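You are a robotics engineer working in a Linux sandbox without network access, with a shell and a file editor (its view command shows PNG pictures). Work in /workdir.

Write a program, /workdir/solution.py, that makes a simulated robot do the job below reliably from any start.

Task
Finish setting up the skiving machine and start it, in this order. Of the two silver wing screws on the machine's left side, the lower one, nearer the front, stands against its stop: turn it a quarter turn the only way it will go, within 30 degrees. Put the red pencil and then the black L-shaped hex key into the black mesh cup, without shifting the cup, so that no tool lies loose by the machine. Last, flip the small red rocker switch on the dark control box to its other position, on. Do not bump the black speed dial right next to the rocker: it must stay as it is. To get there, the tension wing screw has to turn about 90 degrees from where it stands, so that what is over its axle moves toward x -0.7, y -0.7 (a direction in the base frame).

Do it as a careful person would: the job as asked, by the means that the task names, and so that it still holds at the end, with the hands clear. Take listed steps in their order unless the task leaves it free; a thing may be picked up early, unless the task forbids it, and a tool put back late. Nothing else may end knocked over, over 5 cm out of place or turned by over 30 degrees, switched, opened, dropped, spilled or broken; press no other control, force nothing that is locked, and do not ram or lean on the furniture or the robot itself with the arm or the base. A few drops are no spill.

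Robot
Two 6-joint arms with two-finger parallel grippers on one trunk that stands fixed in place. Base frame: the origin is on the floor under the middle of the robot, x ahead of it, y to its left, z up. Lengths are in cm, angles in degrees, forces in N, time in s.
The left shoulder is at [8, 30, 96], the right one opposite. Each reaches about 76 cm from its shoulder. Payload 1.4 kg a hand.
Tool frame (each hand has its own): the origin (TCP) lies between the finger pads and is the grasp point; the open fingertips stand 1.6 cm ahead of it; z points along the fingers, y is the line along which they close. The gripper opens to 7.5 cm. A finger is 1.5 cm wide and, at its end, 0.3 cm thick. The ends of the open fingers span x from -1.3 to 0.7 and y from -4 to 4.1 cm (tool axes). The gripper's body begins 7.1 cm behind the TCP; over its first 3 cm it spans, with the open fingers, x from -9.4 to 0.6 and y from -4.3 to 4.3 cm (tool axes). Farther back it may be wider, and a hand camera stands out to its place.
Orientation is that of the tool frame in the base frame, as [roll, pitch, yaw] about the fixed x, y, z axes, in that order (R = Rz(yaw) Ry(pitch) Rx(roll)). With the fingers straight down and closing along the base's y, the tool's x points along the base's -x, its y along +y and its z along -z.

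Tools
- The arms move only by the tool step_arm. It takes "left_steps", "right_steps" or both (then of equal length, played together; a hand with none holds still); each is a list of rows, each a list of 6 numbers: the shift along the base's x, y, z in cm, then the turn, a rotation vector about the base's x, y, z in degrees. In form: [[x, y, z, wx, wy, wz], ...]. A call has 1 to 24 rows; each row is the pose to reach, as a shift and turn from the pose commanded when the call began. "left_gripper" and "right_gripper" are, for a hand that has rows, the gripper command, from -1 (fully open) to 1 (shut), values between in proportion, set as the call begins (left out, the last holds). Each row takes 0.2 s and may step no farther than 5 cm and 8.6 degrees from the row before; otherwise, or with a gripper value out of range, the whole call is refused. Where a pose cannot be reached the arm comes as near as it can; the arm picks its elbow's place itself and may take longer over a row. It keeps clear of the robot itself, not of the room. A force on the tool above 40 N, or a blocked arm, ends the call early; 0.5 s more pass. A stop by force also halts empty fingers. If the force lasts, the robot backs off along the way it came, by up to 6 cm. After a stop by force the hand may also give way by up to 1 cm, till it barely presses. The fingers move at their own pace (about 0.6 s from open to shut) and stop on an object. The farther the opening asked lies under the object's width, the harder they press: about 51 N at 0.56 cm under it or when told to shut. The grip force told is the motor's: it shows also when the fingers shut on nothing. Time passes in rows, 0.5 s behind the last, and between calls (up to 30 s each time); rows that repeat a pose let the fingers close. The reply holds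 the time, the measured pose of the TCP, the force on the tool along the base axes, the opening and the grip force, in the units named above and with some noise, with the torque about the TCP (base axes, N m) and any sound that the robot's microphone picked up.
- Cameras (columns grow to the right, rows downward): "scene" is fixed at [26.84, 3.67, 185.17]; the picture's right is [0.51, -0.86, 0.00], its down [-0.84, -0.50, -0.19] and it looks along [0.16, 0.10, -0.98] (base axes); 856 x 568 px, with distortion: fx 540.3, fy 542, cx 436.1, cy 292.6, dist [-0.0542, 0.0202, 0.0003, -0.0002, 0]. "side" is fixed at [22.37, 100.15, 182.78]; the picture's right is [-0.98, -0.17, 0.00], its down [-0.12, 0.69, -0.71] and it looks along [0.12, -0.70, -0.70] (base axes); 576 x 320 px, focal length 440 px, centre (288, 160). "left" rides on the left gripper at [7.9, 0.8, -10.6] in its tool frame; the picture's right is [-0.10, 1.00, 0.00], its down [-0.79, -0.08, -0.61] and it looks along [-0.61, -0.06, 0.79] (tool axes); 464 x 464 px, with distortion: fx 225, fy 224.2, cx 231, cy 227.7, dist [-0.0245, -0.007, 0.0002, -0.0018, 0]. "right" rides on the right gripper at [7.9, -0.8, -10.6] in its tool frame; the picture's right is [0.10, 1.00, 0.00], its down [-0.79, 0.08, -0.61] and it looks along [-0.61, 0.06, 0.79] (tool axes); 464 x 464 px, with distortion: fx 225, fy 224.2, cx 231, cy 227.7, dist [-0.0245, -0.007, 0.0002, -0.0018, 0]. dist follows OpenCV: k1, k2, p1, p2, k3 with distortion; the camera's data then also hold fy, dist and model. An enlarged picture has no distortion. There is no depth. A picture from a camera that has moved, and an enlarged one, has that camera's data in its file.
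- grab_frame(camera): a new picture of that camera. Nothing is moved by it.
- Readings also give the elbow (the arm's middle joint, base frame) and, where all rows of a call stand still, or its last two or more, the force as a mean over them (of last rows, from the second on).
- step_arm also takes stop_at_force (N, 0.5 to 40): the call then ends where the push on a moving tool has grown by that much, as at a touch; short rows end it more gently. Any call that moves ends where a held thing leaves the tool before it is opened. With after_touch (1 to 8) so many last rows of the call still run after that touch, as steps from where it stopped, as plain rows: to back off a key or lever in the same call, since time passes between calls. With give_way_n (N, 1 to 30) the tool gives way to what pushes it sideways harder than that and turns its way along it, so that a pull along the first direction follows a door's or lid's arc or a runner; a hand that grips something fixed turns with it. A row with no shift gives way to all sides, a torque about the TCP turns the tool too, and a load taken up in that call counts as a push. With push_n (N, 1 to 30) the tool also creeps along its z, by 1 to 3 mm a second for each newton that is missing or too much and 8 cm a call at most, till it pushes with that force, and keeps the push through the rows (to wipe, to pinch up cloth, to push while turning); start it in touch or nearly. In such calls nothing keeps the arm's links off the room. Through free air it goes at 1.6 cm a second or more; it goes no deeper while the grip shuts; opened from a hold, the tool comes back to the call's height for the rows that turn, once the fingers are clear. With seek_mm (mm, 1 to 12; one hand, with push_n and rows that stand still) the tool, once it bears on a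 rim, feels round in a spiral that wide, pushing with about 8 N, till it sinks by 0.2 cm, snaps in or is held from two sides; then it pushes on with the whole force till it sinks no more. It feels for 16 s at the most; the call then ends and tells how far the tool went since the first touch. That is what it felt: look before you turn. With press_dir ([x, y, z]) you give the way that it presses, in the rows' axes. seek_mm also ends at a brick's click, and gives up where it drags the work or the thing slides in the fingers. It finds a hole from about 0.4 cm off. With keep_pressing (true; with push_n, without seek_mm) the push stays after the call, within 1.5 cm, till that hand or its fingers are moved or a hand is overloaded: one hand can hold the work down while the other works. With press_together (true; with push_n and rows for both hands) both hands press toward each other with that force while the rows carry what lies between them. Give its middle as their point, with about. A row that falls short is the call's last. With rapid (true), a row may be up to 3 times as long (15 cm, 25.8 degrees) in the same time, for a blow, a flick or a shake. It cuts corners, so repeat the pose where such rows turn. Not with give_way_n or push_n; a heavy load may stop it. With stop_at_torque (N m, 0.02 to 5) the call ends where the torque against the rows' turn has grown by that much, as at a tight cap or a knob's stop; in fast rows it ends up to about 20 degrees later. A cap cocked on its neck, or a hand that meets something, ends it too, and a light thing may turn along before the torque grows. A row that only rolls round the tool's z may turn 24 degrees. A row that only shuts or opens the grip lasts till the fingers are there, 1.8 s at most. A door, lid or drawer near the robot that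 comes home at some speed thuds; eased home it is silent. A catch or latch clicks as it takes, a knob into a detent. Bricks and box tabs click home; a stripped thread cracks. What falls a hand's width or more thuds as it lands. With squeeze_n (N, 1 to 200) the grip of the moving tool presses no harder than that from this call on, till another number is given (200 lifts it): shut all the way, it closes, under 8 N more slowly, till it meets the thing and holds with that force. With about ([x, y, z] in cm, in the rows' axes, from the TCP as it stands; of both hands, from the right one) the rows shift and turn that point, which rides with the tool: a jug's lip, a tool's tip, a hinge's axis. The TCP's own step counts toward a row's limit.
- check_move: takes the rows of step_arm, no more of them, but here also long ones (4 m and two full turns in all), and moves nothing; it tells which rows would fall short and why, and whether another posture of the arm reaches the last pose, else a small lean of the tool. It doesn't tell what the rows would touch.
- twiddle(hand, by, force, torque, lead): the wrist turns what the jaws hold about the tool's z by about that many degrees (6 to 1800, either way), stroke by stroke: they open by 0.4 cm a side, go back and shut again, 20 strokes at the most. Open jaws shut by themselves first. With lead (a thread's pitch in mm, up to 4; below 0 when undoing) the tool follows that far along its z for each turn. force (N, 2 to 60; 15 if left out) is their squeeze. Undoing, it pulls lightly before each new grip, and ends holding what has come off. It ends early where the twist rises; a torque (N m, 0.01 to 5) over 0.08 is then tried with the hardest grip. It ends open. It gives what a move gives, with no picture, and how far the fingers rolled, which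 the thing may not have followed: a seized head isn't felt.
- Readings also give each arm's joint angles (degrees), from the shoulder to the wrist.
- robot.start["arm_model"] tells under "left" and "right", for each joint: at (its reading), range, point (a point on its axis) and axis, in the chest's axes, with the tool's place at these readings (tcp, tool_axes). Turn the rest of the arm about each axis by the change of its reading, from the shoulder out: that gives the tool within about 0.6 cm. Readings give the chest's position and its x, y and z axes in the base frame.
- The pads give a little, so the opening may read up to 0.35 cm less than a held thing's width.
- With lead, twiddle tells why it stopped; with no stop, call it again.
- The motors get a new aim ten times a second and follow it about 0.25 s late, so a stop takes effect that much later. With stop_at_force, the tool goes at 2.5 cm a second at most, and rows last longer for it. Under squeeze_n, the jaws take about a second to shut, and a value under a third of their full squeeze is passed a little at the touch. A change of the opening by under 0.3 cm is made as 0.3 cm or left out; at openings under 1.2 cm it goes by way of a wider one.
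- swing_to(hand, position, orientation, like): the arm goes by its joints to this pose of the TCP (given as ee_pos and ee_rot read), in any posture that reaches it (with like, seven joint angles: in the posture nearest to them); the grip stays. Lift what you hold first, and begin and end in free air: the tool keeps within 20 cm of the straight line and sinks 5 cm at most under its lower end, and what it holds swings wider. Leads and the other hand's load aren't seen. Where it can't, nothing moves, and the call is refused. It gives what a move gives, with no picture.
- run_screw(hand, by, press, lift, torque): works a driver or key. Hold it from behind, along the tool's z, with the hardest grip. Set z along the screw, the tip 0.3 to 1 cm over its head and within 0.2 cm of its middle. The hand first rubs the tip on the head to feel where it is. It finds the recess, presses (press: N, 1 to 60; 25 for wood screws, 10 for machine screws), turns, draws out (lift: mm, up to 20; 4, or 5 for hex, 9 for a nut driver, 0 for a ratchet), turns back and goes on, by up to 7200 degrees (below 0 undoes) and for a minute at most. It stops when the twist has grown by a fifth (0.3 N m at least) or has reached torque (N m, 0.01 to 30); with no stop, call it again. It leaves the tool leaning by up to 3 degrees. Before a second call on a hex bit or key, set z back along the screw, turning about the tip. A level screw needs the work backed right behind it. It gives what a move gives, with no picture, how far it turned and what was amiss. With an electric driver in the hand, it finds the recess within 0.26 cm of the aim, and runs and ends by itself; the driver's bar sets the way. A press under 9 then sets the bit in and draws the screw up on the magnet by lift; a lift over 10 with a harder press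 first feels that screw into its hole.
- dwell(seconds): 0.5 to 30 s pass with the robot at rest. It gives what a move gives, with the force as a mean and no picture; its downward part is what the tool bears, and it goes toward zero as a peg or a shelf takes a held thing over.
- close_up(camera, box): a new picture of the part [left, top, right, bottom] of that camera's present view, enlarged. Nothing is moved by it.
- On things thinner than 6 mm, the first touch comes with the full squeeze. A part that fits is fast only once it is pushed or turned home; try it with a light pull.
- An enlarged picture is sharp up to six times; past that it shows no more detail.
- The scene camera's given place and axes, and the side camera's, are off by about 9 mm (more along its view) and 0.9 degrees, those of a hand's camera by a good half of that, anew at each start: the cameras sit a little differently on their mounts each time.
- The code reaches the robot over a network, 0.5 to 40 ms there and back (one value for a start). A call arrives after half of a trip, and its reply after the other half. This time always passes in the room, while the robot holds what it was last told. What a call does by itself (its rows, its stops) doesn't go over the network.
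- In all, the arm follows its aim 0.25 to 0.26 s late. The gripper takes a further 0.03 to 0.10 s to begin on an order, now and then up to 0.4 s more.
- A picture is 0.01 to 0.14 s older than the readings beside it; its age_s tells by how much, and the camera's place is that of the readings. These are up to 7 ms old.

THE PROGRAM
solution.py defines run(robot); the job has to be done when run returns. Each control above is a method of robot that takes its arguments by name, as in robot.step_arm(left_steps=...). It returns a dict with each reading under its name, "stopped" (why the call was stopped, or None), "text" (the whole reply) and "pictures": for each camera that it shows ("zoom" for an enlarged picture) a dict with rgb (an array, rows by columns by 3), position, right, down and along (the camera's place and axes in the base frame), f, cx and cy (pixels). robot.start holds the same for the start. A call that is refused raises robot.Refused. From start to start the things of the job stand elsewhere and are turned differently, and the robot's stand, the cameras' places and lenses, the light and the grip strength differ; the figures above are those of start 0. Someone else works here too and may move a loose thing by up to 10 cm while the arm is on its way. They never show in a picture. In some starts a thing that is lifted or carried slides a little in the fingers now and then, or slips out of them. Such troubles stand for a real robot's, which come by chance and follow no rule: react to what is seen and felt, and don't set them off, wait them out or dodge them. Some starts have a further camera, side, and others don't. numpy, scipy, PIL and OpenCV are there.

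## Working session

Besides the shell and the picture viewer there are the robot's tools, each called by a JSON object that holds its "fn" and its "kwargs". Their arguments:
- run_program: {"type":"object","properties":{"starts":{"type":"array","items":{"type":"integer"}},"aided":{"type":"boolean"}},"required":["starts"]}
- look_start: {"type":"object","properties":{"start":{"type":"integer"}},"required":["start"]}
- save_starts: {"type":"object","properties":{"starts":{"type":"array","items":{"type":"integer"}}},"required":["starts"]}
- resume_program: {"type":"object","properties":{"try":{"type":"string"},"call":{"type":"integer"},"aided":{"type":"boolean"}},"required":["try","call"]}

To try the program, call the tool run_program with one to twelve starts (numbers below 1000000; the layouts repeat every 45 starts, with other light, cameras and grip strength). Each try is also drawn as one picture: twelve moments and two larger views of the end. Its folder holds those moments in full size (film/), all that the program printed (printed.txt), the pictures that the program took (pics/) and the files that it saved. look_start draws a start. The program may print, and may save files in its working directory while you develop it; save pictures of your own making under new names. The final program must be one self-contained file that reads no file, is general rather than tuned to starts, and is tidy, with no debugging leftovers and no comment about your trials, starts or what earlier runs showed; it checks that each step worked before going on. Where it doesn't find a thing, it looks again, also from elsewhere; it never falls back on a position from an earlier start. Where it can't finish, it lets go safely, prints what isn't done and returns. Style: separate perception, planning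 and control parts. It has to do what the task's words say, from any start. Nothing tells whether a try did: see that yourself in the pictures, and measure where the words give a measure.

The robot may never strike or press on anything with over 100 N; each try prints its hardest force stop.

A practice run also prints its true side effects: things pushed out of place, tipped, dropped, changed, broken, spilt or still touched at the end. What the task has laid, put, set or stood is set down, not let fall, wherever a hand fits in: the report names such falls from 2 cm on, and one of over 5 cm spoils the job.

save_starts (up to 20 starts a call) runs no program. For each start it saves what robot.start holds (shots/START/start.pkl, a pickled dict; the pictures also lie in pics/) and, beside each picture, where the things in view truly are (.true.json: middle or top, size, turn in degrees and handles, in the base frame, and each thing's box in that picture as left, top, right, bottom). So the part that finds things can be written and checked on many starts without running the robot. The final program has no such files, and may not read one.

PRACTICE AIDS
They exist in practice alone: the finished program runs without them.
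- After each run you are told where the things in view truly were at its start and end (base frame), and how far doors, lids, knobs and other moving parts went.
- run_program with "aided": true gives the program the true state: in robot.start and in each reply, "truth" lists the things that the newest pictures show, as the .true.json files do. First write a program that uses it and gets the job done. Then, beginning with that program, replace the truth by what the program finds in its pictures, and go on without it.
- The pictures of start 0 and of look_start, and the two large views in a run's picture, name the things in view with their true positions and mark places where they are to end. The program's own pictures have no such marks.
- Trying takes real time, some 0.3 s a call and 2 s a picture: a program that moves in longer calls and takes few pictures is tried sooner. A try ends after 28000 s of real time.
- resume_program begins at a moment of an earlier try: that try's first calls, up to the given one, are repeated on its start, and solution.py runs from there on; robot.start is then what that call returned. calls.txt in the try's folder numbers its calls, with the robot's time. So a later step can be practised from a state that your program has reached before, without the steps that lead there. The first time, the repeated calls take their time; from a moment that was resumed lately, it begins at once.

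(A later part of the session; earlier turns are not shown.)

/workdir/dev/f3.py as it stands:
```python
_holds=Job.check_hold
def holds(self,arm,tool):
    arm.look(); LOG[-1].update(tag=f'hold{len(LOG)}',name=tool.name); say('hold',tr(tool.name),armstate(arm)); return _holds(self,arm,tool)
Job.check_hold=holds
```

```bash
cd /workdir && wc -l src/*.py dev/harness.py dev/f3.py && cat src/a_geometry.py src/b0_models.py
```

```text
  212 src/a_geometry.py
  105 src/b0_models.py
  460 src/b_perception.py
  320 src/c_planning.py
  141 src/d_control.py
  537 src/e_job.py
   96 dev/harness.py
    4 dev/f3.py
 1875 total
"""Finishes setting up the skiving machine and starts it.

The left hand turns the tension wing screw, the pencil and the hex key are put
into the mesh cup, and the rocker is pressed to ON. Everything is found with
the hand cameras, and looked at again from close by before it is touched.

Lengths are in cm and angles in degrees. A pose is a 4 x 4 matrix, and most
functions also take stacks of poses.
"""
import itertools
from collections import namedtuple
from contextlib import suppress
from functools import cached_property, partial

import cv2
import numpy as np
from scipy.optimize import least_squares
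from scipy.spatial.transform import Rotation


class Failure(Exception):
    """A step of the job cannot be completed."""


class Setback(Failure):
    """An attempt has gone wrong, and another may be made."""


# =============================================================================
# Geometry and kinematics
# =============================================================================

X, Y, Z = np.eye(3)
RANDOM = np.random.default_rng(0)


def shift(offset):
    offset = np.asarray(offset, float)
    pose = np.tile(np.eye(4), offset.shape[:-1] + (1, 1))
    pose[..., :3, 3] = offset
    return pose


def turn(axis, angle=1.0):
    """The rotation by the rotation vector axis * angle."""
    vector = np.asarray(axis, float) * np.asarray(angle, float)[..., None]
    pose = shift(np.zeros_like(vector))
    matrices = Rotation.from_rotvec(vector.reshape(-1, 3), degrees=True).as_matrix()
    pose[..., :3, :3] = matrices.reshape(vector.shape[:-1] + (3, 3))
    return pose


def rotation_vector(pose):
    return Rotation.from_matrix(pose[..., :3, :3]).as_rotvec(degrees=True)


def disturbance(values):
    """The pose for six values: a shift and a rotation vector."""
    return shift(values[..., :3]) @ turn(values[..., 3:])


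def scatter(count, spreads):
    """Random disturbances, of about those six sizes and many of them smaller."""
    return disturbance(RANDOM.normal(size=(count, 6)) * spreads * RANDOM.uniform(0.3, 1.3, (count, 1)))


def six_values(pose):
    return np.concatenate([origin(pose), rotation_vector(pose)], axis=-1)


def inverse(pose):
    return np.linalg.inv(pose)


def origin(pose):
    return pose[..., :3, 3]


def transform(pose, points):
    """Points given in the frame of a pose (or of each of a stack), in the parent frame."""
    points = np.asarray(points, float)
    if points.ndim == 1:
        return pose[..., :3, :3] @ points + origin(pose)
    return points @ np.swapaxes(pose[..., :3, :3], -1, -2) + pose[..., None, :3, 3]


def length(vectors):
    return np.linalg.norm(vectors, axis=-1)


def unit(vectors):
    return vectors / np.maximum(length(vectors), 1e-9)[..., None]


def heading(vector):
    return np.degrees(np.arctan2(vector[..., 1], vector[..., 0]))


def wrapped(angle, period=360):
    return (angle + period / 2) % period - period / 2


def combinations(*values):
    """One array per argument; together they run through all combinations."""
    return [grid.ravel() for grid in np.meshgrid(*values, indexing="ij")]


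def attitude(azimuth, dip, roll):
    """The fingers point along azimuth, dip below level; at roll 0 the camera hangs underneath."""
    return turn(Z, azimuth) @ turn(Y, 90 + np.asarray(dip)) @ turn(Z, roll)


def upright(pose, height=0.0):
    """The pose set level, with the point at that height over its origin kept in place."""
    return shift(transform(pose, height * Z) - height * Z) @ turn(Z, heading(pose[:3, 0]))


def between(start, end, fractions):
    """Poses on the straight way from start to end."""
    fractions = np.asarray(fractions, float)
    poses = turn(rotation_vector(end @ inverse(start)), fractions) @ start
    poses[..., :3, 3] = origin(start) + fractions[..., None] * (origin(end) - origin(start))
    return poses


def pose_distance(a, b):
    """The greater of the shift between poses and their turn, with 2 degrees counted as 1 cm."""
    return np.maximum(length(origin(a) - origin(b)), length(rotation_vector(b @ inverse(a))) / 2)


class Kinematics:
    """One arm: base yaw, shoulder, elbow, wrist pitch, wrist yaw and wrist roll."""

    SHOULDER_OFFSET, UPPER_ARM, FOREARM, FOREARM_BEND, WRIST = 2.0, 26.4, 25.22, 13.76, 7.4
    TOOL = np.array([4.4, 0.0, 16.63])
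    LOWEST = np.array([-148, -88, 22, -88, 2, -118])
    HIGHEST = np.array([173, 118, 175, 88, 178, 118])
    STIFFNESS = np.array([8000, 8000, 8000, 1000, 1000, 1000])  # N cm per radian

    def __init__(self, hand):
        self.side = 1 if hand == "left" else -1
        self.base = np.array([6.0, 30.0 * self.side, 96.0])
        self.camera = np.array([7.9, 0.8 * self.side, -10.6])
        self.offsets = np.zeros(6)  # true joint angles less those that the motors read

    def links(self, joints):
        """The poses of the upper arm, the forearm, the wrist and the tool."""
        yaw, shoulder, elbow, pitch, sideways, roll = np.moveaxis(np.asarray(joints, float), -1, 0)
        upper = (shift(self.base) @ turn(Z, -self.side * yaw)
                 @ shift(self.SHOULDER_OFFSET * X) @ turn(Y, shoulder))
        fore = upper @ shift(self.UPPER_ARM * Z) @ turn(Y, elbow)
        wrist = fore @ shift(transform(turn(Y, -self.FOREARM_BEND), self.FOREARM * Z)) @ turn(Y, pitch)
        tool = (wrist @ shift(self.WRIST * Z) @ turn(X, -self.side * (sideways - 90))
                @ turn(Z, -self.side * roll) @ shift(self.TOOL))
        return upper, fore, wrist, tool

    def tool(self, joints):
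        return self.links(joints)[-1]

    def joints(self, poses):
        """The joint angles for tool poses; a pose out of reach gives an elbow below its limit."""
        centre = transform(poses, -self.TOOL) - self.base
        yaw = heading(centre)
        local = turn(Z, -yaw) @ poses
        sideways = np.degrees(np.arcsin(np.clip(local[..., 1, 2], -1, 1)))
        total = np.arctan2(local[..., 0, 2], local[..., 2, 2]) % (2 * np.pi)
        roll = heading((turn(X, sideways) @ turn(Y, -np.degrees(total)) @ local)[..., 0])
        out = length(centre[..., :2]) - self.SHOULDER_OFFSET - self.WRIST * np.sin(total)
        up = centre[..., 2] - self.WRIST * np.cos(total)
        first, second = self.UPPER_ARM, self.FOREARM
        bend = np.arccos(np.clip((out**2 + up**2 - first**2 - second**2) / (2 * first * second), -1, 1))
        lean = np.arctan2(out, up) - np.arctan2(second * np.sin(bend), first + second * np.cos(bend))
        shoulder, elbow = np.degrees(lean), np.degrees(bend) + self.FOREARM_BEND
        pitch = wrapped(np.degrees(total) - shoulder - elbow)
        return np.stack([-self.side * yaw, shoulder, elbow, pitch,
                         90 + self.side * sideways, -self.side * roll], axis=-1)

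    def slack(self, joints):
        """How far the joint nearest to a limit is from it."""
        lowest, highest = self.LOWEST + np.maximum(self.offsets, 0), self.HIGHEST + np.minimum(self.offsets, 0)
        return np.minimum(joints - lowest, highest - joints).min(axis=-1)

    def lead(self, joints, point, force):
        """How far the soft joints must be commanded ahead for a point of the hand to push with a force."""
        nudge = 0.01
        moves = transform(self.tool(joints + nudge * np.eye(6)), point) - transform(self.tool(joints), point)
        return np.degrees(moves @ force / np.radians(nudge) / self.STIFFNESS)

    def offset(self, poses, offsets):
        """Where tool poses come to lie when the joints are changed by offsets."""
        return self.tool(self.joints(poses) + offsets)

    def hand_balls(self, opening):
        """Balls (x, y, z, radius) that cover the gripper and its camera, in the tool frame."""
        finger = [(0.35, 0.15, 1.3, 0.35), (-0.3, 0.15, 1.3, 0.35), (0.2, 0.25, 0.2, 0.5), (-1.3, 0.25, 0.2, 0.5)]
        finger += [(x, 0.35, -1.4, 0.7) for x in (0.0, -1.4, -2.8)]
        finger += [(x, 0.7, -3.3, 1.0) for x in (-0.2, -2.3, -4.4)]
        finger += [(x, 1.1, -5.8, 1.45) for x in (-0.5, -3.1, -5.7, -8.3)]
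        balls = [(x, side * (opening / 2 + y), z, r) for x, y, z, r in finger for side in (1, -1)]
        balls += [(x, y, -7.8, 1.2) for x in (-0.2, -3.0, -5.8, -8.6) for y in (-3.5, 0.0, 3.5)]
        balls += [(-4.4, 0.0, z, 3.2) for z in (-10.6, -13.6, -16.6)] + [(-8.2, 0.0, -9.6, 1.8)]
        balls += [(x, 0.1 * x * self.side, -12.1, r) for x, r in ((0.5, 1.0), (3.0, 1.0), (5.5, 1.0), (8.9, 1.9))]
        return np.array(balls)

    def balls(self, joints, hand_balls):
        """The centres and radii of balls that cover the forearm, the wrist and the hand."""
        _, fore, wrist, tool = self.links(joints)
        on_fore = np.array([(-6.0, 0.0, z, 4.0) for z in (3, 8, 13, 18, 22)])
        on_wrist = np.array([(0, 0, 0, 4.0), (-4, 0, 3, 3.5), (-4, 0, 7.4, 3.7), (-7.5, 0, 7.4, 3.7)])
        parts = ((fore, on_fore), (wrist, on_wrist), (tool, hand_balls))
        centres = np.concatenate([transform(pose, part[:, :3]) for pose, part in parts], axis=-2)
        return centres, np.concatenate([part[:, 3] for _, part in parts])


# =============================================================================
# The shapes of the things
# =============================================================================

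BENCH = 78.0

# The machine's frame has its origin on the tension screw's axle, x toward the back and y to the left.
# Each of its edges is given by two ends (in 0.1 mm); seen from the first, the brighter side is on the right.
MACHINE_EDGES = np.array("""
-1203  -192  221 -1434  -171   27    -795  -183  542  -671  -184  546    -204  -185 -480   -29  -183 -481
  -42  -204  329   -41  -165   38       7  -158 -536  -199  -171 -531      38  -179  186    32  -217  410
-1604  -443 -459 -1624  -222 -516   -1154  -168 -489  -924  -336 -484    -941  -344 -469 -1090  -253 -473
 -932  -329 -524  -769  -381 -521    -909  -274  507 -1031  -280  397    -885  -320  545  -751  -321  554
 -836  -348   26  -833  -350 -265    -836  -334  193  -835  -334   56    -834  -349 -223  -829  -354 -451
 -727  -363 -528  -903  -323 -533    -712  -393 -481  -435  -380 -485    -495  -385 -476  -320  -313 -479
 -384  -378 -464  -579  -411 -464    -370  -362 -492  -229  -196 -479    -241  -181 -527  -430  -363 -542
  -47  -267  236   -48  -238  -61     -43  -291  514   -45  -211  378     -43  -473  625   -45  -274  509
   27  -197 -477   136  -278 -474      31  -254  484    26  -394  603     123  -266 -473   208  -431 -468
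-1426  -456 -487 -1618  -394 -478    -989  -496 -315  -982  -491   81    -651  -437 -341  -654  -434  188
 -640  -487  489   -65  -487  479    -582  -410 -466  -766  -404 -465    -502  -498  696  -369  -503  657
 -236  -485  639  -769  -491  616      12  -485  726   -72  -485  643     127  -456  104   135  -505 -113
  129  -521 -235   135  -551 -442     167  -455  263   167  -456  118     194  -485  545   406  -488  586
  221  -487  730     9  -488  723     250  -490  309   591  -489  312     268  -486  738   754  -484  740
  476  -478  342   278  -511  359     585  -591 -432   815  -590 -428     827  -601 -520   535  -597 -525
-1487  -530 -499 -1462  -953 -511     -96  -788 -458  -331  -790 -460     -92  -475  668   -77  -794  664
   18  -792  738    15  -497  736     128  -641  -45   130  -644 -360     177  -788 -455    12  -784 -455
  740  -495  758   744  -817  757    -929  -870 2039  -454  -975 2107    -502  -838  833    50  -838  833
 -497 -1022 2098  -953  -911 2029     -26  -840  830   462  -847  824   -1416 -1812 -490 -1425  -464 -492
 -680 -1108 1268  -501 -1112  880    -674 -1095 1915  -655 -1098 1449    -430 -1264 2331  -295 -1040 2334
 -705 -1216 1608  -703 -1386 1619    -705 -1445 1548  -708 -1141 1547    -704 -1363 1780  -703 -1229 1777
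 -703 -1218 1678  -703 -1411 1682    -666 -1357 1283  -653 -1098 1279    -593 -1472 2242  -597 -1109 2242
-1568 -1442 -526 -1551 -1662 -552   -1455 -1268 -511 -1447 -1873 -513   -1266 -1705  131 -1268 -1206  130
-1211 -1155  142 -1204 -1730  142    -695 -1468 1846  -699 -1463 1545    -655 -1519 1449  -666 -1516 1865
 -352 -1521 2266  -663 -1501 2221    -324 -1534 2337  -434 -1293 2330    -266 -1723  724  -284 -1278  738
 -233 -1578 2330  -452 -1355 2335   -1245 -1727  169 -1065 -1728  562   -1188 -1726  390  -906 -1729  686
-1005 -1728  629  -406 -1728  828    -666 -1725  739  -221 -1731  735   -1538 -2013  -53 -1542 -1827 -133
-1450 -1866  -72 -1458 -2045  -40     302 -1965 1450   332 -2012 1076   -1584 -2566  -66 -1568 -2405 -154
-1456 -2716 -504 -1456 -3118 -497   -1284 -2964   27 -1280 -2972 -272     872 -2381  753   871 -3649  764
-1416 -3836 -475 -1413 -2770 -484   -1291 -3374 -101 -1277 -3170 -100   -1281 -2979 -266 -1280 -3652 -263
-1273 -3661   18 -1277 -2938   19   -1463 -3449 -494 -1462 -3861 -491   -1276 -3663 -268 -1285 -3660   30
-1241 -3790  280 -1280 -3790 -261    -934 -3783  697 -1208 -3789  393     819 -3778  774  -772 -3782  757
""".split(), float).reshape(-1, 2, 3) / 100
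AXLE_HEIGHT = 5.3
MACHINE_MIDDLE = np.array([-4.0, -14.0, 5.0])
COLLAR, COLLAR_WIDTH = np.array([0.0, -0.26, 0.0]), 1.9
WING_SIDE = np.array([[(0.21, 0.55, 0.45), (0.21, 0.9, 0.85)], [(0.21, 0.9, 0.85), (0.21, 0.95, 1.2)]])
WING_EDGES = np.vstack([WING_SIDE[:, ::way] * (x, 1, z) for way, x, z in itertools.product((1, -1), repeat=3)])


def closed(corners):
    """The edges of a polygon."""
    return np.stack([corners, np.roll(corners, -1, axis=0)], axis=1)


def circle(radius, height, count=24):
    return transform(turn(Z, np.arange(count) * 360 / count), (radius, 0, height))


def rectangle(x0, x1, y0, y1, z):
    return np.array([(x0, y0, z), (x1, y0, z), (x1, y1, z), (x0, y1, z)], float)


# The frames of the cup and of the control box lie on the bench: under the cup's middle, and under
# the rocker's pivot with x toward ON.
CUP_HEIGHT, CUP_RADIUS, CUP_BORE, CUP_FLOOR = 9.8, 4.0, 3.7, 0.3
CUP_RIM = np.vstack([circle(CUP_RADIUS, 9.68), circle(CUP_RADIUS - 0.03, CUP_HEIGHT)])
CUP_BASE = np.vstack([circle(CUP_RADIUS, 0.0), circle(CUP_RADIUS, 0.9)])
CUP_WALL = np.vstack([circle(3.85, 1.0), circle(3.85, 9.0)])
CUP_BODY = np.vstack([circle(CUP_RADIUS, CUP_HEIGHT), circle(CUP_RADIUS, 9.05), circle(3.95, 0.0)])
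CUP_MOUTH = closed(circle(CUP_BORE, 9.47)[::-1])
CUP_RINGS = np.vstack([closed(circle(CUP_RADIUS, 9.7)), closed(circle(CUP_RADIUS, 0.4)), CUP_MOUTH])

BOX_CORNERS = np.vstack([rectangle(-3.62, 4.8, -8.87, 3.1, z) for z in (0.2, 4.25)]
                        + [rectangle(-3.4, 4.6, -8.65, 2.9, 4.55)])
DIAL = np.array([-0.1, -5.1, 6.5])
ROCKER_PIVOT = np.array([0.0, 0.0, 4.9])
ROCKER_FACE = rectangle(-1.9, 1.9, -1.05, 1.05, 0.55)[::-1]
ROCKER_BODY = np.vstack([ROCKER_FACE, ROCKER_FACE - 0.65 * Z])
OFF, ON = -9, 9


def rocked(points, tilt):
    """Points of the rocker, in the frame of the box."""
    return transform(shift(ROCKER_PIVOT) @ turn(Y, tilt), points)


# A tool's frame is in the middle of its shaft, with x along it. Its body runs along the axes; it shows
# as a thin stroke of its colour along the strokes, and not along the gaps. A hold is a place (x, y) and
# the way that the hand's camera faces; the cup holds leave a long end free on the camera's side.
Tool = namedtuple("Tool", "name radius colour axes strokes gaps cup_holds other_holds")
PENCIL = Tool("pencil", 0.38, "redness",
              axes=np.array([[(-8.6, 0, 0), (8.6, 0, 0)]]),
              strokes=np.array([[(-6.4, 0, 0), (0, 0, 0)], [(0, 0, 0), (6.4, 0, 0)]]),
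              gaps=np.array([[(-10.5, 0, 0), (-8.9, 0, 0)], [(8.9, 0, 0), (10.5, 0, 0)]]),
              cup_holds=[(-3.0, 0, 0), (3.0, 0, 180)],
              other_holds=list(itertools.product((0, -3, 3, -6, 6), [0], (0, 180))))
KEY = Tool("hex key", 0.24, "darkness",
           axes=np.array([[(-4.65, 0, 0), (4.6, 0, 0)], [(4.6, 0, 0), (4.6, 3.35, 0)]]),
           strokes=np.array([[(-4.5, 0, 0), (-0.4, 0, 0)], [(-0.4, 0, 0), (3.9, 0, 0)], [(4.6, 0.7, 0), (4.6, 3.1, 0)]]),
           gaps=np.array([[(-6.2, 0, 0), (-5.0, 0, 0)], [(5.3, 0, 0), (6.5, 0, 0)],
                          [(4.6, 3.7, 0), (4.6, 4.9, 0)], [(4.6, -1.9, 0), (4.6, -0.7, 0)]]),
           cup_holds=[(-3.5, 0, 0)],
           other_holds=[*itertools.product((0, 2.2, -3.5), [0], (0, 180)), (4.6, 2.4, 90), (4.6, 2.4, -90)])
```

```bash
cd /workdir && cat src/c_planning.py
```

```text
# =============================================================================
# Planning
# =============================================================================

# A block is a box grown by its rounding; with a ring, it is swept round its z axis at that radius.
Block = namedtuple("Block", "pose half rounding ring", defaults=(0.0, 0.0))


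def box(frame, x0, x1, y0, y1, z0, z1):
    low, high = np.array([x0, y0, z0]), np.array([x1, y1, z1])
    return Block(frame @ shift((low + high) / 2), (high - low) / 2)


def rod(frame, start, end, radius):
    start, end = np.asarray(start, float), np.asarray(end, float)
    way = end - start
    dip = -np.degrees(np.arctan2(way[2], length(way[:2])))
    return Block(frame @ shift((start + end) / 2) @ attitude(heading(way), dip, 0), length(way) / 2 * Z, radius)


def tube(frame, inner, outer, height):
    return Block(frame @ shift(height / 2 * Z), np.array([outer - inner, 0, height]) / 2, ring=(inner + outer) / 2)


def clearance_of(centres, radii, blocks):
    """The least gap between each set of balls and the blocks."""
    least = np.full(centres.shape[:-2], np.inf)
    for pose, half, rounding, ring in blocks:
        local = transform(inverse(pose), centres)
        if ring:
            local[..., 0], local[..., 1] = length(local[..., :2]) - ring, 0
        beyond = np.maximum(np.abs(local) - half, 0)
        distances = np.sqrt(np.einsum("...i,...i", beyond, beyond))
        least = np.minimum(least, (distances - radii).min(axis=-1) - rounding)
    return least


BASE = np.eye(4)
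CROSSBAR = box(BASE, -12, 16.5, -48, 48, 60, 85.5)
SURROUNDINGS = [box(BASE, -100, 150, -150, 150, 60, BENCH), CROSSBAR, box(BASE, -9, 5, -5, 5, 60, 200),
                rod(BASE, (6, 30, 85), (6, 30, 97), 6), rod(BASE, (6, -30, 85), (6, -30, 97), 6)]


def arm_blocks(kinematics, joints):
    corners = [origin(link) for link in kinematics.links(joints)]
    return [rod(BASE, start, end, radius) for start, end, radius in zip(corners, corners[1:], (6, 9, 11))]


def machine_blocks(machine):
    """The machine, and the space around it that the hands keep out of."""
    body = [(-12.7, 24, -46, -4.7, -5.3, 5.2), (-9, 24, -46, -4.7, 0, 7.7), (-14.3, -4, -18, -4.1, 3.7, 6),
            (-17.5, -12, -32, -7, -5.3, 2.2), (-8.8, -6, -4.7, -1.7, 3.9, 6), (-0.5, 0.8, -4.7, -1.8, -0.9, 6.7),
            (4.5, 7.5, -4.7, -1.5, 1.7, 5.7), (-16, 3, -5, 0, -5.3, -4.3), (-7.5, 12, -24, -10, 4, 25),
            (-14, -3, -11, -6.5, 18, 23)]
    rods = [((-8.3, -2.5, 4.8), (-14.3, -2.7, 0), 0.8), ((-14.8, -2.7, -0.3), (-15.2, -2.7, -0.5), 1.4),
            ((-12.5, -2.7, -3.2), (-14.8, -2.7, -3.2), 1.3)]
    around = [(1.5, 10, 10, 52, -5.3, -2.6), (10, 22, 10, 36, -5.3, 9), (6, 22, 38, 54, -5.3, 23),
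              (-20, 22, 54, 90, -5.3, 27), (22, 60, -100, 100, -5.3, 120), (-32, 22, -100, -60, -5.3, 14)]
    return [box(machine, *sides) for sides in body + around] + [rod(machine, *ends) for ends in rods]


def control_box_blocks(pose):
    """The box, and its dial with room to spare."""
    (x0, y0, _), (x1, y1, top) = BOX_CORNERS.min(axis=0), BOX_CORNERS.max(axis=0)
    return [box(pose, x0, x1, y0, y1, 0, top), tube(pose @ shift(DIAL * (1, 1, 0)), 0, 3.0, DIAL[2] + 1.5)]


def tool_blocks(tool, pose):
    return [rod(pose, *ends, tool.radius) for ends in tool.axes]


def tool_balls(tool, pose):
    """Balls (x, y, z, radius) along a tool, in the frame that its pose is given in."""
    ends = transform(pose, tool.axes)
    centres = np.vstack([np.linspace(a, b, int(length(b - a) / 0.7) + 2) for a, b in ends])
    return np.column_stack([centres, np.full(len(centres), tool.radius)])


class Space:
    """Where one arm, with its hand and what that holds, is clear of a set of blocks."""

    def __init__(self, kinematics, hand_balls, blocks):
        self.kinematics, self.hand_balls, self.blocks = kinematics, hand_balls, blocks

    def clearance(self, joints):
        """The robot keeps off its crossbar by what the motors read, so that is allowed for as well."""
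        true, as_read = (self.kinematics.balls(each, self.hand_balls) for each in (joints, joints - self.kinematics.offsets))
        return np.minimum(clearance_of(*true, self.blocks), clearance_of(*as_read, [CROSSBAR]))

    def rate(self, poses):
        """The joint angles, the joint slack and the clearance of each of a stack of tool poses."""
        joints = self.kinematics.joints(poses)
        slack = self.kinematics.slack(joints)
        clearance = np.full(slack.shape, -np.inf)
        clearance[slack > 0] = self.clearance(joints[slack > 0])
        return joints, slack, clearance

    def route(self, start, goal, margin):
        """Joint waypoints from start to goal; near its ends the way may be as tight as they are."""
        ends = np.array([start, goal])
        room_at_ends = self.clearance(ends) - 0.2

        def is_free(joints):
            eased = room_at_ends + 0.08 * np.maximum(np.abs(joints[:, None] - ends).max(axis=-1) - 3, 0)
            return self.clearance(joints) >= np.minimum(margin, eased.min(axis=1))

        def connects(a, b):
            return is_free(np.linspace(a, b, int(np.abs(a - b).max() / 2) + 2)).all()

        if connects(start, goal):
            return [goal]
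        stops = start + RANDOM.random((900, 1)) * (goal - start)
        stops += RANDOM.normal(size=(900, 6)) * RANDOM.uniform(5, 40, (900, 1))
        stops = stops[self.kinematics.slack(stops) > 3]
        stops = stops[is_free(stops)]
        from_start, to_goal = [], []
        for stop in stops[np.argsort(length(stops - start) + length(stops - goal))][:250]:
            first, second = connects(start, stop), connects(stop, goal)
            if first and second:
                return [stop, goal]
            from_start += [stop] * bool(first)
            to_goal += [stop] * bool(second)
        for a, b in itertools.product(from_start[:15], to_goal[:15]):
            if connects(a, b):
                return [a, b, goal]
        return None


def plan_view(space, now, target, azimuth, dip, distance, margin, leeway=25):
    """Joint angles from which the hand camera sees target, from near the wished direction."""
    count = 4000
    off = RANDOM.normal(size=(count, 3)) * RANDOM.random((count, 1))
    dips = dip + leeway * off[:, 1]
    sight = (turn(Z, azimuth) @ turn(Y, 90 + dips) @ turn(X, leeway * off[:, 0])
             @ turn(Z, RANDOM.uniform(-180, 180, count)))
    camera = target - sight[:, :3, 2] * distance * np.exp(0.2 * off[:, 2:])
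    poses = shift(camera) @ sight @ turn(Y, 15) @ shift(-space.kinematics.camera)
    joints, slack, clearance = space.rate(poses)
    cost = length(off) + length(joints - now) / 500 + np.maximum(12 - slack, 0) / 30
    cost[(slack < 3) | (clearance < margin)] = np.inf
    return joints[np.argmin(cost)] if np.isfinite(cost.min()) else None


class Stroke(namedtuple("Stroke", "azimuth low high")):
    """The way that the fingers point at the screw, and the tilts between which they can turn it."""

    @property
    def middle(self):
        return (self.low + self.high) / 2


def pinch_pose(machine, azimuth, tilt, back=0.0):
    """The fingertips astride the screw's collar, turned by tilt about its axle; back draws them off."""
    return (machine @ shift(COLLAR) @ turn(Y, tilt) @ attitude(azimuth, 0, -90)
            @ shift((-0.4, 0, -1.1 - back)))


def plan_stroke(space, machine):
    """The widest turn about the screw's axle that the hand can make, or None."""
    tilts = np.arange(5, 66)
    for margin, least in ((1.2, 30), (0.8, 12), (0.5, 10), (0.3, 6)):
        strokes = []
        for azimuth in range(-42, -21):
            _, slack, clearance = space.rate(pinch_pose(machine, azimuth, tilts))
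            usable = np.concatenate([[0], (slack > 0.5) & (clearance > margin), [0]])
            bounds = np.flatnonzero(np.diff(usable)).reshape(-1, 2)
            strokes += [Stroke(azimuth, tilts[first], tilts[last - 1]) for first, last in bounds]
        widest = max(strokes, key=lambda stroke: stroke.high - stroke.low, default=None)
        if widest and widest.high - widest.low >= least:
            return widest
    return None


def share_out(angle, stroke):
    """The first and last tilts of equal strokes that together turn the screw's top by angle toward the front."""
    lost = 1.0
    count = int(np.ceil(abs(angle) / (stroke.high - stroke.low - lost)))
    tilts = (stroke.high, stroke.high - abs(angle) / count - lost)
    return [tilts if angle > 0 else tilts[::-1]] * count


FINGERTIP = np.array([0.0, 0.0, 1.5])

# A grip is a hold (x, y, facing) and three angles of the hand: its tilt toward the camera's side,
# its skew to the tool, which the closing fingers take out, and its lean about the tool.
Insertion = namedtuple("Insertion", "pose rise cost")


def grips_for(holds, tilts, skews=(0, -14, 14, -28, 28), leans=(0, -10, 10)):
    index, *angles = combinations(np.arange(len(holds)), tilts, skews, leans)
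    return np.column_stack([np.array(holds, float)[index], *angles])


def grasp_poses(tool, lying, grips, skewed=True):
    """The hand's poses with the fingertips on the bench, astride a lying tool."""
    x, y, facing, tilt, skew, lean = np.moveaxis(grips, -1, 0)
    spot = origin(lying @ shift(np.stack([x, y, 0 * x], axis=-1))) - tool.radius * Z
    level = shift(spot) @ turn(Z, heading(lying[..., :3, 0]) + facing + skew * skewed)
    return level @ turn(X, lean) @ turn(Y, -tilt) @ turn(X, 180) @ shift(-FINGERTIP)


def held_pose(tool, lying, grip):
    """Where a tool lies in the hand once the fingers have closed on it."""
    return inverse(grasp_poses(tool, lying, grip, skewed=False)) @ lying


def grasp_costs(space, tool, lying, grips):
    """How awkward it is to come down on a lying tool with each of the grips; infinite where it cannot be done."""
    poses = grasp_poses(tool, lying, grips)
    _, slack, clearance = space.rate(np.array([shift(height * Z) @ poses for height in (1.4, 3.2, 6, 10)]))
    costs = (np.maximum(1 - slack.min(axis=0) / 15, 0) ** 2 + np.maximum(2.5 - clearance[1:].min(axis=0), 0) ** 2
             + (grips[..., 4] / 25) ** 2 + (grips[..., 5] / 9) ** 2)
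    return np.where((slack.min(axis=0) > 2) & (clearance.min(axis=0) > 0.6), costs, np.inf)


def plan_insertion(space, cup, contents, load, wished_lean):
    """The pose from which a held tool is let go in the cup, having come straight down by rise; or None.

    The load is the tool's balls in the hand's frame. The wished lean is a level
    vector, as long as the tool's top should lean that way in degrees.
    """
    far_end = load[np.argmax(length(load[:, :3] - FINGERTIP)), :3] - FINGERTIP
    tilt = np.degrees(np.arctan2(far_end[2], far_end[0]))
    outward = heading(origin(cup) - space.kinematics.base)
    means, spreads = np.array([outward, *wished_lean[:2], 0, 0, 0.9]), np.array([45, 12, 12, 1.2, 1.2, 0.6])

    def rate(values):
        azimuth, lean, aside, gap = values[:, 0], values[:, 1:3] @ (Y, -X), values[:, 3:5], values[:, 5]
        poses = turn(lean) @ attitude(azimuth, tilt, 0)
        centres = transform(poses, load[:, :3])
        lowest = centres[..., 2].min(axis=1)
        within = (centres[..., 2:] < lowest[:, None, None] + CUP_HEIGHT).astype(float)
        middle = (centres * within).sum(axis=1) / within.sum(axis=1)
        poses[:, :3, 3] = origin(cup) + np.column_stack([aside - middle[:, :2], CUP_FLOOR + load[0, 3] + gap - lowest])
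        rise = CUP_HEIGHT + 2.0 - gap
        way = shift(np.multiply.outer(np.outer((0, 0.15, 0.4, 1), rise), Z)) @ poses
        _, slack, hand_room = space.rate(way)
        lowered = shift(np.outer(np.arange(8), Z))[:, None] @ poses
        wall_room, contents_room = (clearance_of(transform(lowered, load[:, :3]), load[:, 3], blocks).min(axis=0)
                                    for blocks in ([tube(cup, CUP_BORE, CUP_RADIUS, CUP_HEIGHT)], contents))
        slack, hand_room = slack.min(axis=0), hand_room.min(axis=0)
        cost = (np.maximum(1.8 - wall_room, 0) ** 2 + np.maximum(2.0 - hand_room, 0) ** 2
                + 0.5 * np.maximum(1.2 - contents_room, 0) ** 2 + np.maximum(1 - slack / 15, 0) ** 2
                + 0.4 * (gap - 0.5) ** 2 + (length(values[:, 1:3] - wished_lean[:2]) / 20) ** 2)
        outside = length(aside) > CUP_BORE - 1
        cost[(slack < 2) | (np.minimum(wall_room, hand_room) < 0.4) | (gap < 0.3) | (gap > 3) | outside] = np.inf
        return poses, rise, cost

    values = means + spreads * RANDOM.normal(size=(400, 6))
    for scale in (0.4, 0.2):
        leaders = values[np.argsort(rate(values)[2])[:10]]
        values = np.repeat(leaders, 15, axis=0) + scale * spreads * RANDOM.normal(size=(150, 6))
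    poses, rises, costs = rate(values)
    best = np.argmin(costs)
    return Insertion(poses[best], rises[best], costs[best]) if np.isfinite(costs[best]) else None


Handling = namedtuple("Handling", "hand grip lay cost")


def plan_handling(spaces, tool, lying, insertion_cost, places):
    """How to get a lying tool into the cup; the cost is infinite if there is no way.

    Gives the hand, its grip and, where it is better to turn the tool round on the
    bench first, the one of the places to lay it at. insertion_cost(hand, held)
    rates the way into the cup.
    """
    options, handy = [], []
    for (hand, space), tilt in itertools.product(spaces.items(), (30, 20, 10, 0, -10)):
        grips = grips_for(tool.cup_holds, [tilt])
        into_cup = insertion_cost(hand, held_pose(tool, lying, grips[0]))
        costs = grasp_costs(space, tool, lying, grips) + into_cup + ((tilt - 20) / 40) ** 2
        options.append(Handling(hand, grips[np.argmin(costs)], None, costs.min()))
        handy.append((into_cup, hand, grips[0]))
    direct = min(options, key=lambda option: option.cost)
    handy = sorted(handy, key=lambda entry: entry[0])[:4]
    detour = 2.0
    if direct.cost < handy[0][0] + detour or not len(places):
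        return direct
    afterwards = np.min([grasp_costs(spaces[hand], tool, places, grip) + cost for cost, hand, grip in handy], axis=0)
    afterwards = np.minimum(afterwards, 10 + handy[0][0]) + detour + length(origin(places) - origin(lying)) / 30
    grips = grips_for(tool.other_holds, (0, 20, -10, 10, -20, -30))
    for hand, space in spaces.items():
        costs = grasp_costs(space, tool, lying, grips) + (grips[:, 3] / 40) ** 2
        for index in np.argsort(costs)[:6]:
            totals = costs[index] + afterwards + grasp_costs(space, tool, places, grips[index] * (1, 1, 1, 1, 0, 1))
            options.append(Handling(hand, grips[index], places[np.argmin(totals)], totals.min()))
    return min(options, key=lambda option: option.cost)


def free_places(machine, tool, lying, blocks):
    """Poses for a tool on the open front part of the bench, well away from the blocks."""
    spots = transform(machine, RANDOM.uniform((-48, -50, -AXLE_HEIGHT), (-33, 0, -AXLE_HEIGHT), (300, 3)))
    places = shift(spots + tool.radius * Z) @ turn(Z, RANDOM.uniform(0, 360, 300)) @ shift(-origin(lying)) @ lying
    balls = tool_balls(tool, np.eye(4))
    return places[clearance_of(transform(places, balls[:, :3]), balls[:, 3], blocks) > 4]


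Press = namedtuple("Press", "pose cost")
TIP_CORNERS = np.array([(x, y, z) for x, z in ((0.55, 1.6), (-0.7, 1.35)) for y in (-0.25, 0.25)])


def plan_press(space, point):
    """The pose in which the shut fingers' lowest corner rests on a point, having come straight down; or None."""
    outward = heading(point - space.kinematics.base)
    azimuth, dip, roll = RANDOM.uniform((outward - 80, 15, -180), (outward + 80, 90, 180), (6000, 3)).T
    poses = attitude(azimuth, dip, roll)
    corners = transform(poses, TIP_CORNERS)
    weights = np.exp(-corners[..., 2:] / 0.05 + corners[..., 2:].min(axis=1, keepdims=True) / 0.05)
    poses[:, :3, 3] = point - (corners * weights).sum(axis=1) / weights.sum(axis=1)
    _, slack, clearance = space.rate(np.array([shift(height * Z) @ poses for height in (0, 3, 7)]))
    pressed_slack = space.kinematics.slack(space.kinematics.joints(shift(-4 * Z) @ poses))
    slack = np.minimum(slack.min(axis=0), pressed_slack)
    costs = (np.maximum(1 - slack / 15, 0) ** 2 * 3 + np.maximum(1.0 - clearance[0], 0) * 3
             + np.maximum(3.5 - clearance[1:].min(axis=0), 0) ** 2 / 4 + ((75 - dip) / 45) ** 2)
    costs[(slack < 1.5) | (clearance.min(axis=0) < 0.3)] = np.inf
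    best = np.argmin(costs)
    return Press(poses[best], costs[best]) if np.isfinite(costs[best]) else None
```

```bash
cd /workdir && cat src/d_control.py dev/harness.py dev/f3.py mk.sh
```

```text
# =============================================================================
# Control
# =============================================================================

class Arm:
    """Moves one arm and works its gripper and camera. All poses are true ones, as far as calibrated."""

    FULL_OPENING = 7.5

    def __init__(self, robot, hand, readings):
        self.robot, self.hand, self.readings = robot, hand, readings
        self.kinematics = Kinematics(hand)
        self.command = self.motor_pose
        self.lens = Picture.of(robot.grab_frame(camera=hand)["pictures"][hand])
        self.lens.pose = self.mount = inverse(self.motor_pose) @ self.lens.pose
        self.load = np.empty((0, 4))  # balls along what the hand holds
        self.clicks = 0

    def reading(self, name):
        return np.array(self.readings[f"{self.hand}_{name}"], float)

    @property
    def motor_pose(self):
        pose = shift(self.reading("ee_pos"))
        pose[:3, :3] = Rotation.from_euler("xyz", self.reading("ee_rot"), degrees=True).as_matrix()
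        return pose

    @property
    def joints(self):
        return self.kinematics.joints(self.motor_pose) + self.kinematics.offsets

    @property
    def pose(self):
        return self.kinematics.tool(self.joints)

    @property
    def aim(self):
        """The commanded pose, which the tool trails."""
        return self.kinematics.offset(self.command, self.kinematics.offsets)

    @property
    def camera(self):
        return self.pose @ self.mount

    @property
    def opening(self):
        return float(self.reading("grip_width"))

    def play(self, joints, step, opening=None, rest=1, **options):
        """Commands a densely sampled way, in rows at most step apart. Raises a Setback if that is cut short.

        Each call starts and ends gently, since the soft joints overshoot a sudden halt.
        """
        if opening is not None:
            options[f"{self.hand}_gripper"] = float(np.clip(1 - 2 * opening / self.FULL_OPENING, -1, 1))
        way = self.kinematics.tool(joints - self.kinematics.offsets)
        steps = np.maximum(pose_distance(way[:-1], way[1:]), np.abs(np.diff(joints, axis=0)).max(axis=1) / 2)
        travelled = np.concatenate([[0], np.cumsum(steps)])
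        legs = int(travelled[-1] / (12 * step)) + 1
        count = int(np.pi / 2 * travelled[-1] / legs / step) + 1
        eased = (1 - np.cos(np.pi * np.minimum(np.arange(1, count + rest + 1) / count, 1))) / 2
        for leg in range(legs):
            poses = way[np.searchsorted(travelled, (leg + eased) / legs * travelled[-1] - 1e-9)]
            rows = np.hstack([origin(poses) - origin(self.command), rotation_vector(poses @ inverse(self.command))])
            reply = self.robot.step_arm(**{f"{self.hand}_steps": rows.tolist()}, **options)
            self.readings.update(reply)
            self.command = poses[-1]
            lines = reply["text"].splitlines()
            self.clicks += any(line.startswith("heard") and "click" in line for line in lines)
            stop = reply["stopped"] or next((line for line in lines if "out of reach" in line), None)
            if stop:
                on_way = "row's line" in stop or "out of reach" in stop
                self.command = way[np.argmin(pose_distance(way, self.motor_pose))] if on_way else self.motor_pose
                raise Setback(stop)

    def follow(self, poses, step=1.5, **options):
        """Moves the aim through poses, on straight lines."""
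        fractions = np.linspace(0, 1, 150)
        way = np.concatenate([between(a, b, fractions) for a, b in zip([self.aim, *poses], poses)])
        self.play(self.kinematics.joints(way), step, **options)

    def swing(self, goal, step=4.0, **options):
        """Moves the aim on a straight line in joint space."""
        self.play(np.linspace(self.kinematics.joints(self.aim), goal, 1500), step, **options)

    def move_by(self, offset, **options):
        self.follow([shift(offset) @ self.aim], **options)

    def grip(self, opening, press=0.0, **options):
        """Works the fingers, while the aim sinks by press."""
        self.move_by(-press * Z, opening=opening, rest=5, **options)

    def settle(self, goal, tolerance=0.25, tries=4, level=False):
        """Leads the soft joints until the tool really stands at goal; if level, at whatever height it is."""
        for _ in range(tries):
            wanted = shift(level * (self.pose[2, 3] - goal[2, 3]) * Z) @ goal
            error = length(origin(self.pose) - origin(wanted))
            if error < tolerance:
                break
            if error > 5:
                raise Setback(f"the {self.hand} hand is held up")
            self.swing(self.kinematics.joints(self.aim) + self.kinematics.joints(wanted) - self.joints, step=1.0)

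    def feel(self, offset, force):
        """Moves slowly by offset, or until the push on the tool has grown by force. Returns whether it has."""
        try:
            self.move_by(offset, step=0.7, stop_at_force=force)
        except Setback as stop:
            if "force on the tool changed" in str(stop):
                return True
            raise
        return False

    def press_down(self, depth, forces):
        """Sinks by depth, then presses the fingertips down with each force in turn, until a click is heard."""
        clicks = self.clicks
        self.move_by(-depth * Z, step=0.4)
        rest, lead = self.kinematics.joints(self.aim), self.kinematics.lead(self.joints, FINGERTIP, -Z)
        with suppress(Setback):
            for force in forces:
                if self.clicks == clicks:
                    self.swing(rest + force * lead, step=0.7, rest=2)
        self.swing(rest, step=1.5)
        return self.clicks > clicks

    def look(self, target=None, radius=None, hide_fingers=True):
        """A picture from the hand camera: all of its view, or what lies within radius of target."""
        size = self.lens.size
        corners = [0, 0, size, size]
        if target is not None:
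            centre, depth = self.lens.project(transform(self.lens.pose @ inverse(self.camera), target))
            half = np.clip(radius * self.lens.focal / max(depth, 1), size / 14, size / 2)
            centre = np.clip(centre, half, size - half)
            corners = [int(round(value)) for value in (*(centre - half), *(centre + half))]
        picture = Picture.of(self.robot.close_up(camera=self.hand, box=corners)["pictures"]["zoom"])
        picture.pose = self.camera
        if hide_fingers:
            hide_gripper(picture, self.pose, self.opening)
        return picture


import pickle,sys,time
LOG=[]; TRUTH={}
np.set_printoptions(precision=2,suppress=True,linewidth=200)
class Spy:
    "records everything"
    def __init__(s,robot):
        s.r=robot; s.start=robot.start; s.Refused=robot.Refused; s.tag=''; s.last=None; s.note(robot.start)
    def note(s,r):
        for t in r.get('truth') or []: TRUTH[t['name']]=t
    def __getattr__(s,name):
        f=getattr(s.r,name)
        def g(**kw):
            r=f(**kw); fr=sys._getframe(1); st=[]
            while fr: st.append(fr.f_code.co_name); fr=fr.f_back
            st=[n for n in st[::-1] if n!='g']
            e=dict(kind=name,tag=s.tag,kw=kw,r={k:v for k,v in r.items() if k!='pictures'},stack=st[st.index('run'):])
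            if r.get('pictures'): e['pic']=list(r['pictures'].values())[0]; e['read']=s.last; s.note(r)
            else: s.last=e['r']
            for l in r['text'].splitlines():
                if l.startswith('heard'): say(l)
            LOG.append(e); return r
        return g
_look=Arm.look
JOB=[]
def look(self,*a,**k):
    p=_look(self,*a,**k); J=JOB[0]
    LOG[-1].update(camera=self.camera,tool=self.pose,clear=np.packbits(p.clear),opening=self.opening,seen=dict(J.seen),machine=J.calibration and J.machine,
                   hold=tuple(J.hold) if len(self.load) else None); return p
Arm.look=look
_init=Job.__init__
def init(self,robot): _init(self,robot); JOB[:]=[self]
Job.__init__=init
_run=run
def run(robot):
    global RANDOM; RANDOM=np.random.default_rng(int(robot.start['pictures']['scene']['rgb'].sum()))
    try: (main if 'main' in globals() else _run)(Spy(robot))
    finally: pickle.dump(LOG,open('log.pkl','wb')); say('END cpu',round(time.process_time()),'t',LOG[-1]['r'].get('t'))
TRACE=open('trace.txt','w'); DEPTH=[0]
def say(*a): print(len(LOG),' '*DEPTH[0],*a,file=TRACE,flush=True)
def brief(v):
    if isinstance(v,np.ndarray) and v.shape==(4,4): return f'<{origin(v).round(1)} {heading(v[:3,0]):.0f}>'
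    if isinstance(v,np.ndarray): return str(v.round(1))
    if isinstance(v,Arm): return v.hand[0].upper()
    if isinstance(v,Fit): return f'{v.found}/{v.share:.2f}'
    if hasattr(v,'name'): return v.name
    if isinstance(v,(tuple,list)): return '('+' '.join(map(brief,v))+')'
    if isinstance(v,(float,np.floating)): return f'{v:.2f}'
    return str(v)[:30]
def traced(cls,name,extra=None,enter=False):
    f=getattr(cls,name)
    def g(self,*a,**k):
        if enter: say('>',name,*map(brief,a))
        DEPTH[0]+=1; n=len(DEBUG)
        try: r=f(self,*a,**k)
        except Failure as x: say('!!',name,x); raise
        finally: DEPTH[0]-=1
        if extra or not enter: say(name,*(() if enter else map(brief,a[:2])),'=',brief(r),extra(self,a,r,n) if extra else '')
        return r
    setattr(cls,name,g)
def tr(name):
    t=TRUTH.get({'cup':'pen pot','control box':'skiver switch','screw':'tension wing screw'}.get(name,name))
    return t and (f"T{t['centre']} {t['now']}" if 'now' in t else f"T{t['centre']} {t.get('yaw')} {t.get('tilt')}")
def armstate(A): return f"{brief(A.pose)} aim-{(origin(A.aim)-origin(A.pose)).round(1)} w{A.opening} F{A.reading('force')}"
traced(Job,'spot',lambda s,a,r,n:f'{brief(DEBUG[n:])} {tr(a[1].name)}')
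traced(Job,'look_into_cup',lambda s,a,r,n:f"{brief(DEBUG[n:])} {brief(s.leaning)}")
traced(Job,'look_at_wings',lambda s,a,r,n:f"{brief(DEBUG[n:])} {tr('screw')}")
traced(Job,'look_at_rocker',lambda s,a,r,n:f"{brief(DEBUG[-1])} {tr('control box')}")
traced(Job,'plan_stroke'); traced(Job,'plan_handling'); traced(Job,'come_down',lambda s,a,r,n:armstate(a[0]))
traced(Job,'lower_into_cup',lambda s,a,r,n:brief(DEBUG[n:]))
traced(Job,'plan_press',lambda s,a,r,n:r and f'dip {np.degrees(np.arcsin(-r.pose[2,2])):.0f}')
for n in ('ratchet','pick_up','insert','lay_down','put_away','recover','press_rocker'): traced(Job,n,enter=True)
_play=Arm.play
def play(self,*a,**k):
    try: r=_play(self,*a,**k)
    except Setback as x:
        if 'changed by as much' not in str(x): say('STOP',x,armstate(self))
        raise
    if 'press_down' in LOG[-1]['stack']: say('press',armstate(self))
    return r
Arm.play=play
_face=Job.face
def face(self,arm,target,*a,**k):
    r=_face(self,arm,target,*a,**k)
    if not r: say('no face',brief(arm),brief(target))
    return r
Job.face=face
_pi=Job.plan_insertion
def pi(self,arm,tool,held):
    r=_pi(self,arm,tool,held)
    if len(arm.load) and r: say('insertion',brief(r),'dip',np.degrees(np.arcsin(-r.pose[2,2])).round(),'gap',round(11.8-r.rise,1))
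    return r
Job.plan_insertion=pi
_rw=read_wings
def read_wings(p,m): LOG[-1].update(tag=f'wing{len(LOG)}',M=m); return _rw(p,m)
_holds=Job.check_hold
def holds(self,arm,tool):
    arm.look(); LOG[-1].update(tag=f'hold{len(LOG)}',name=tool.name); say('hold',tr(tool.name),armstate(arm)); return _holds(self,arm,tool)
Job.check_hold=holds
#!/bin/sh
# mk.sh PARTS...: library + harness + dev parts -> solution.py
cd /workdir; cat src/*.py dev/harness.py $(for p in "$@"; do echo dev/$p.py; done) > solution.py; python3 -m py_compile solution.py
```

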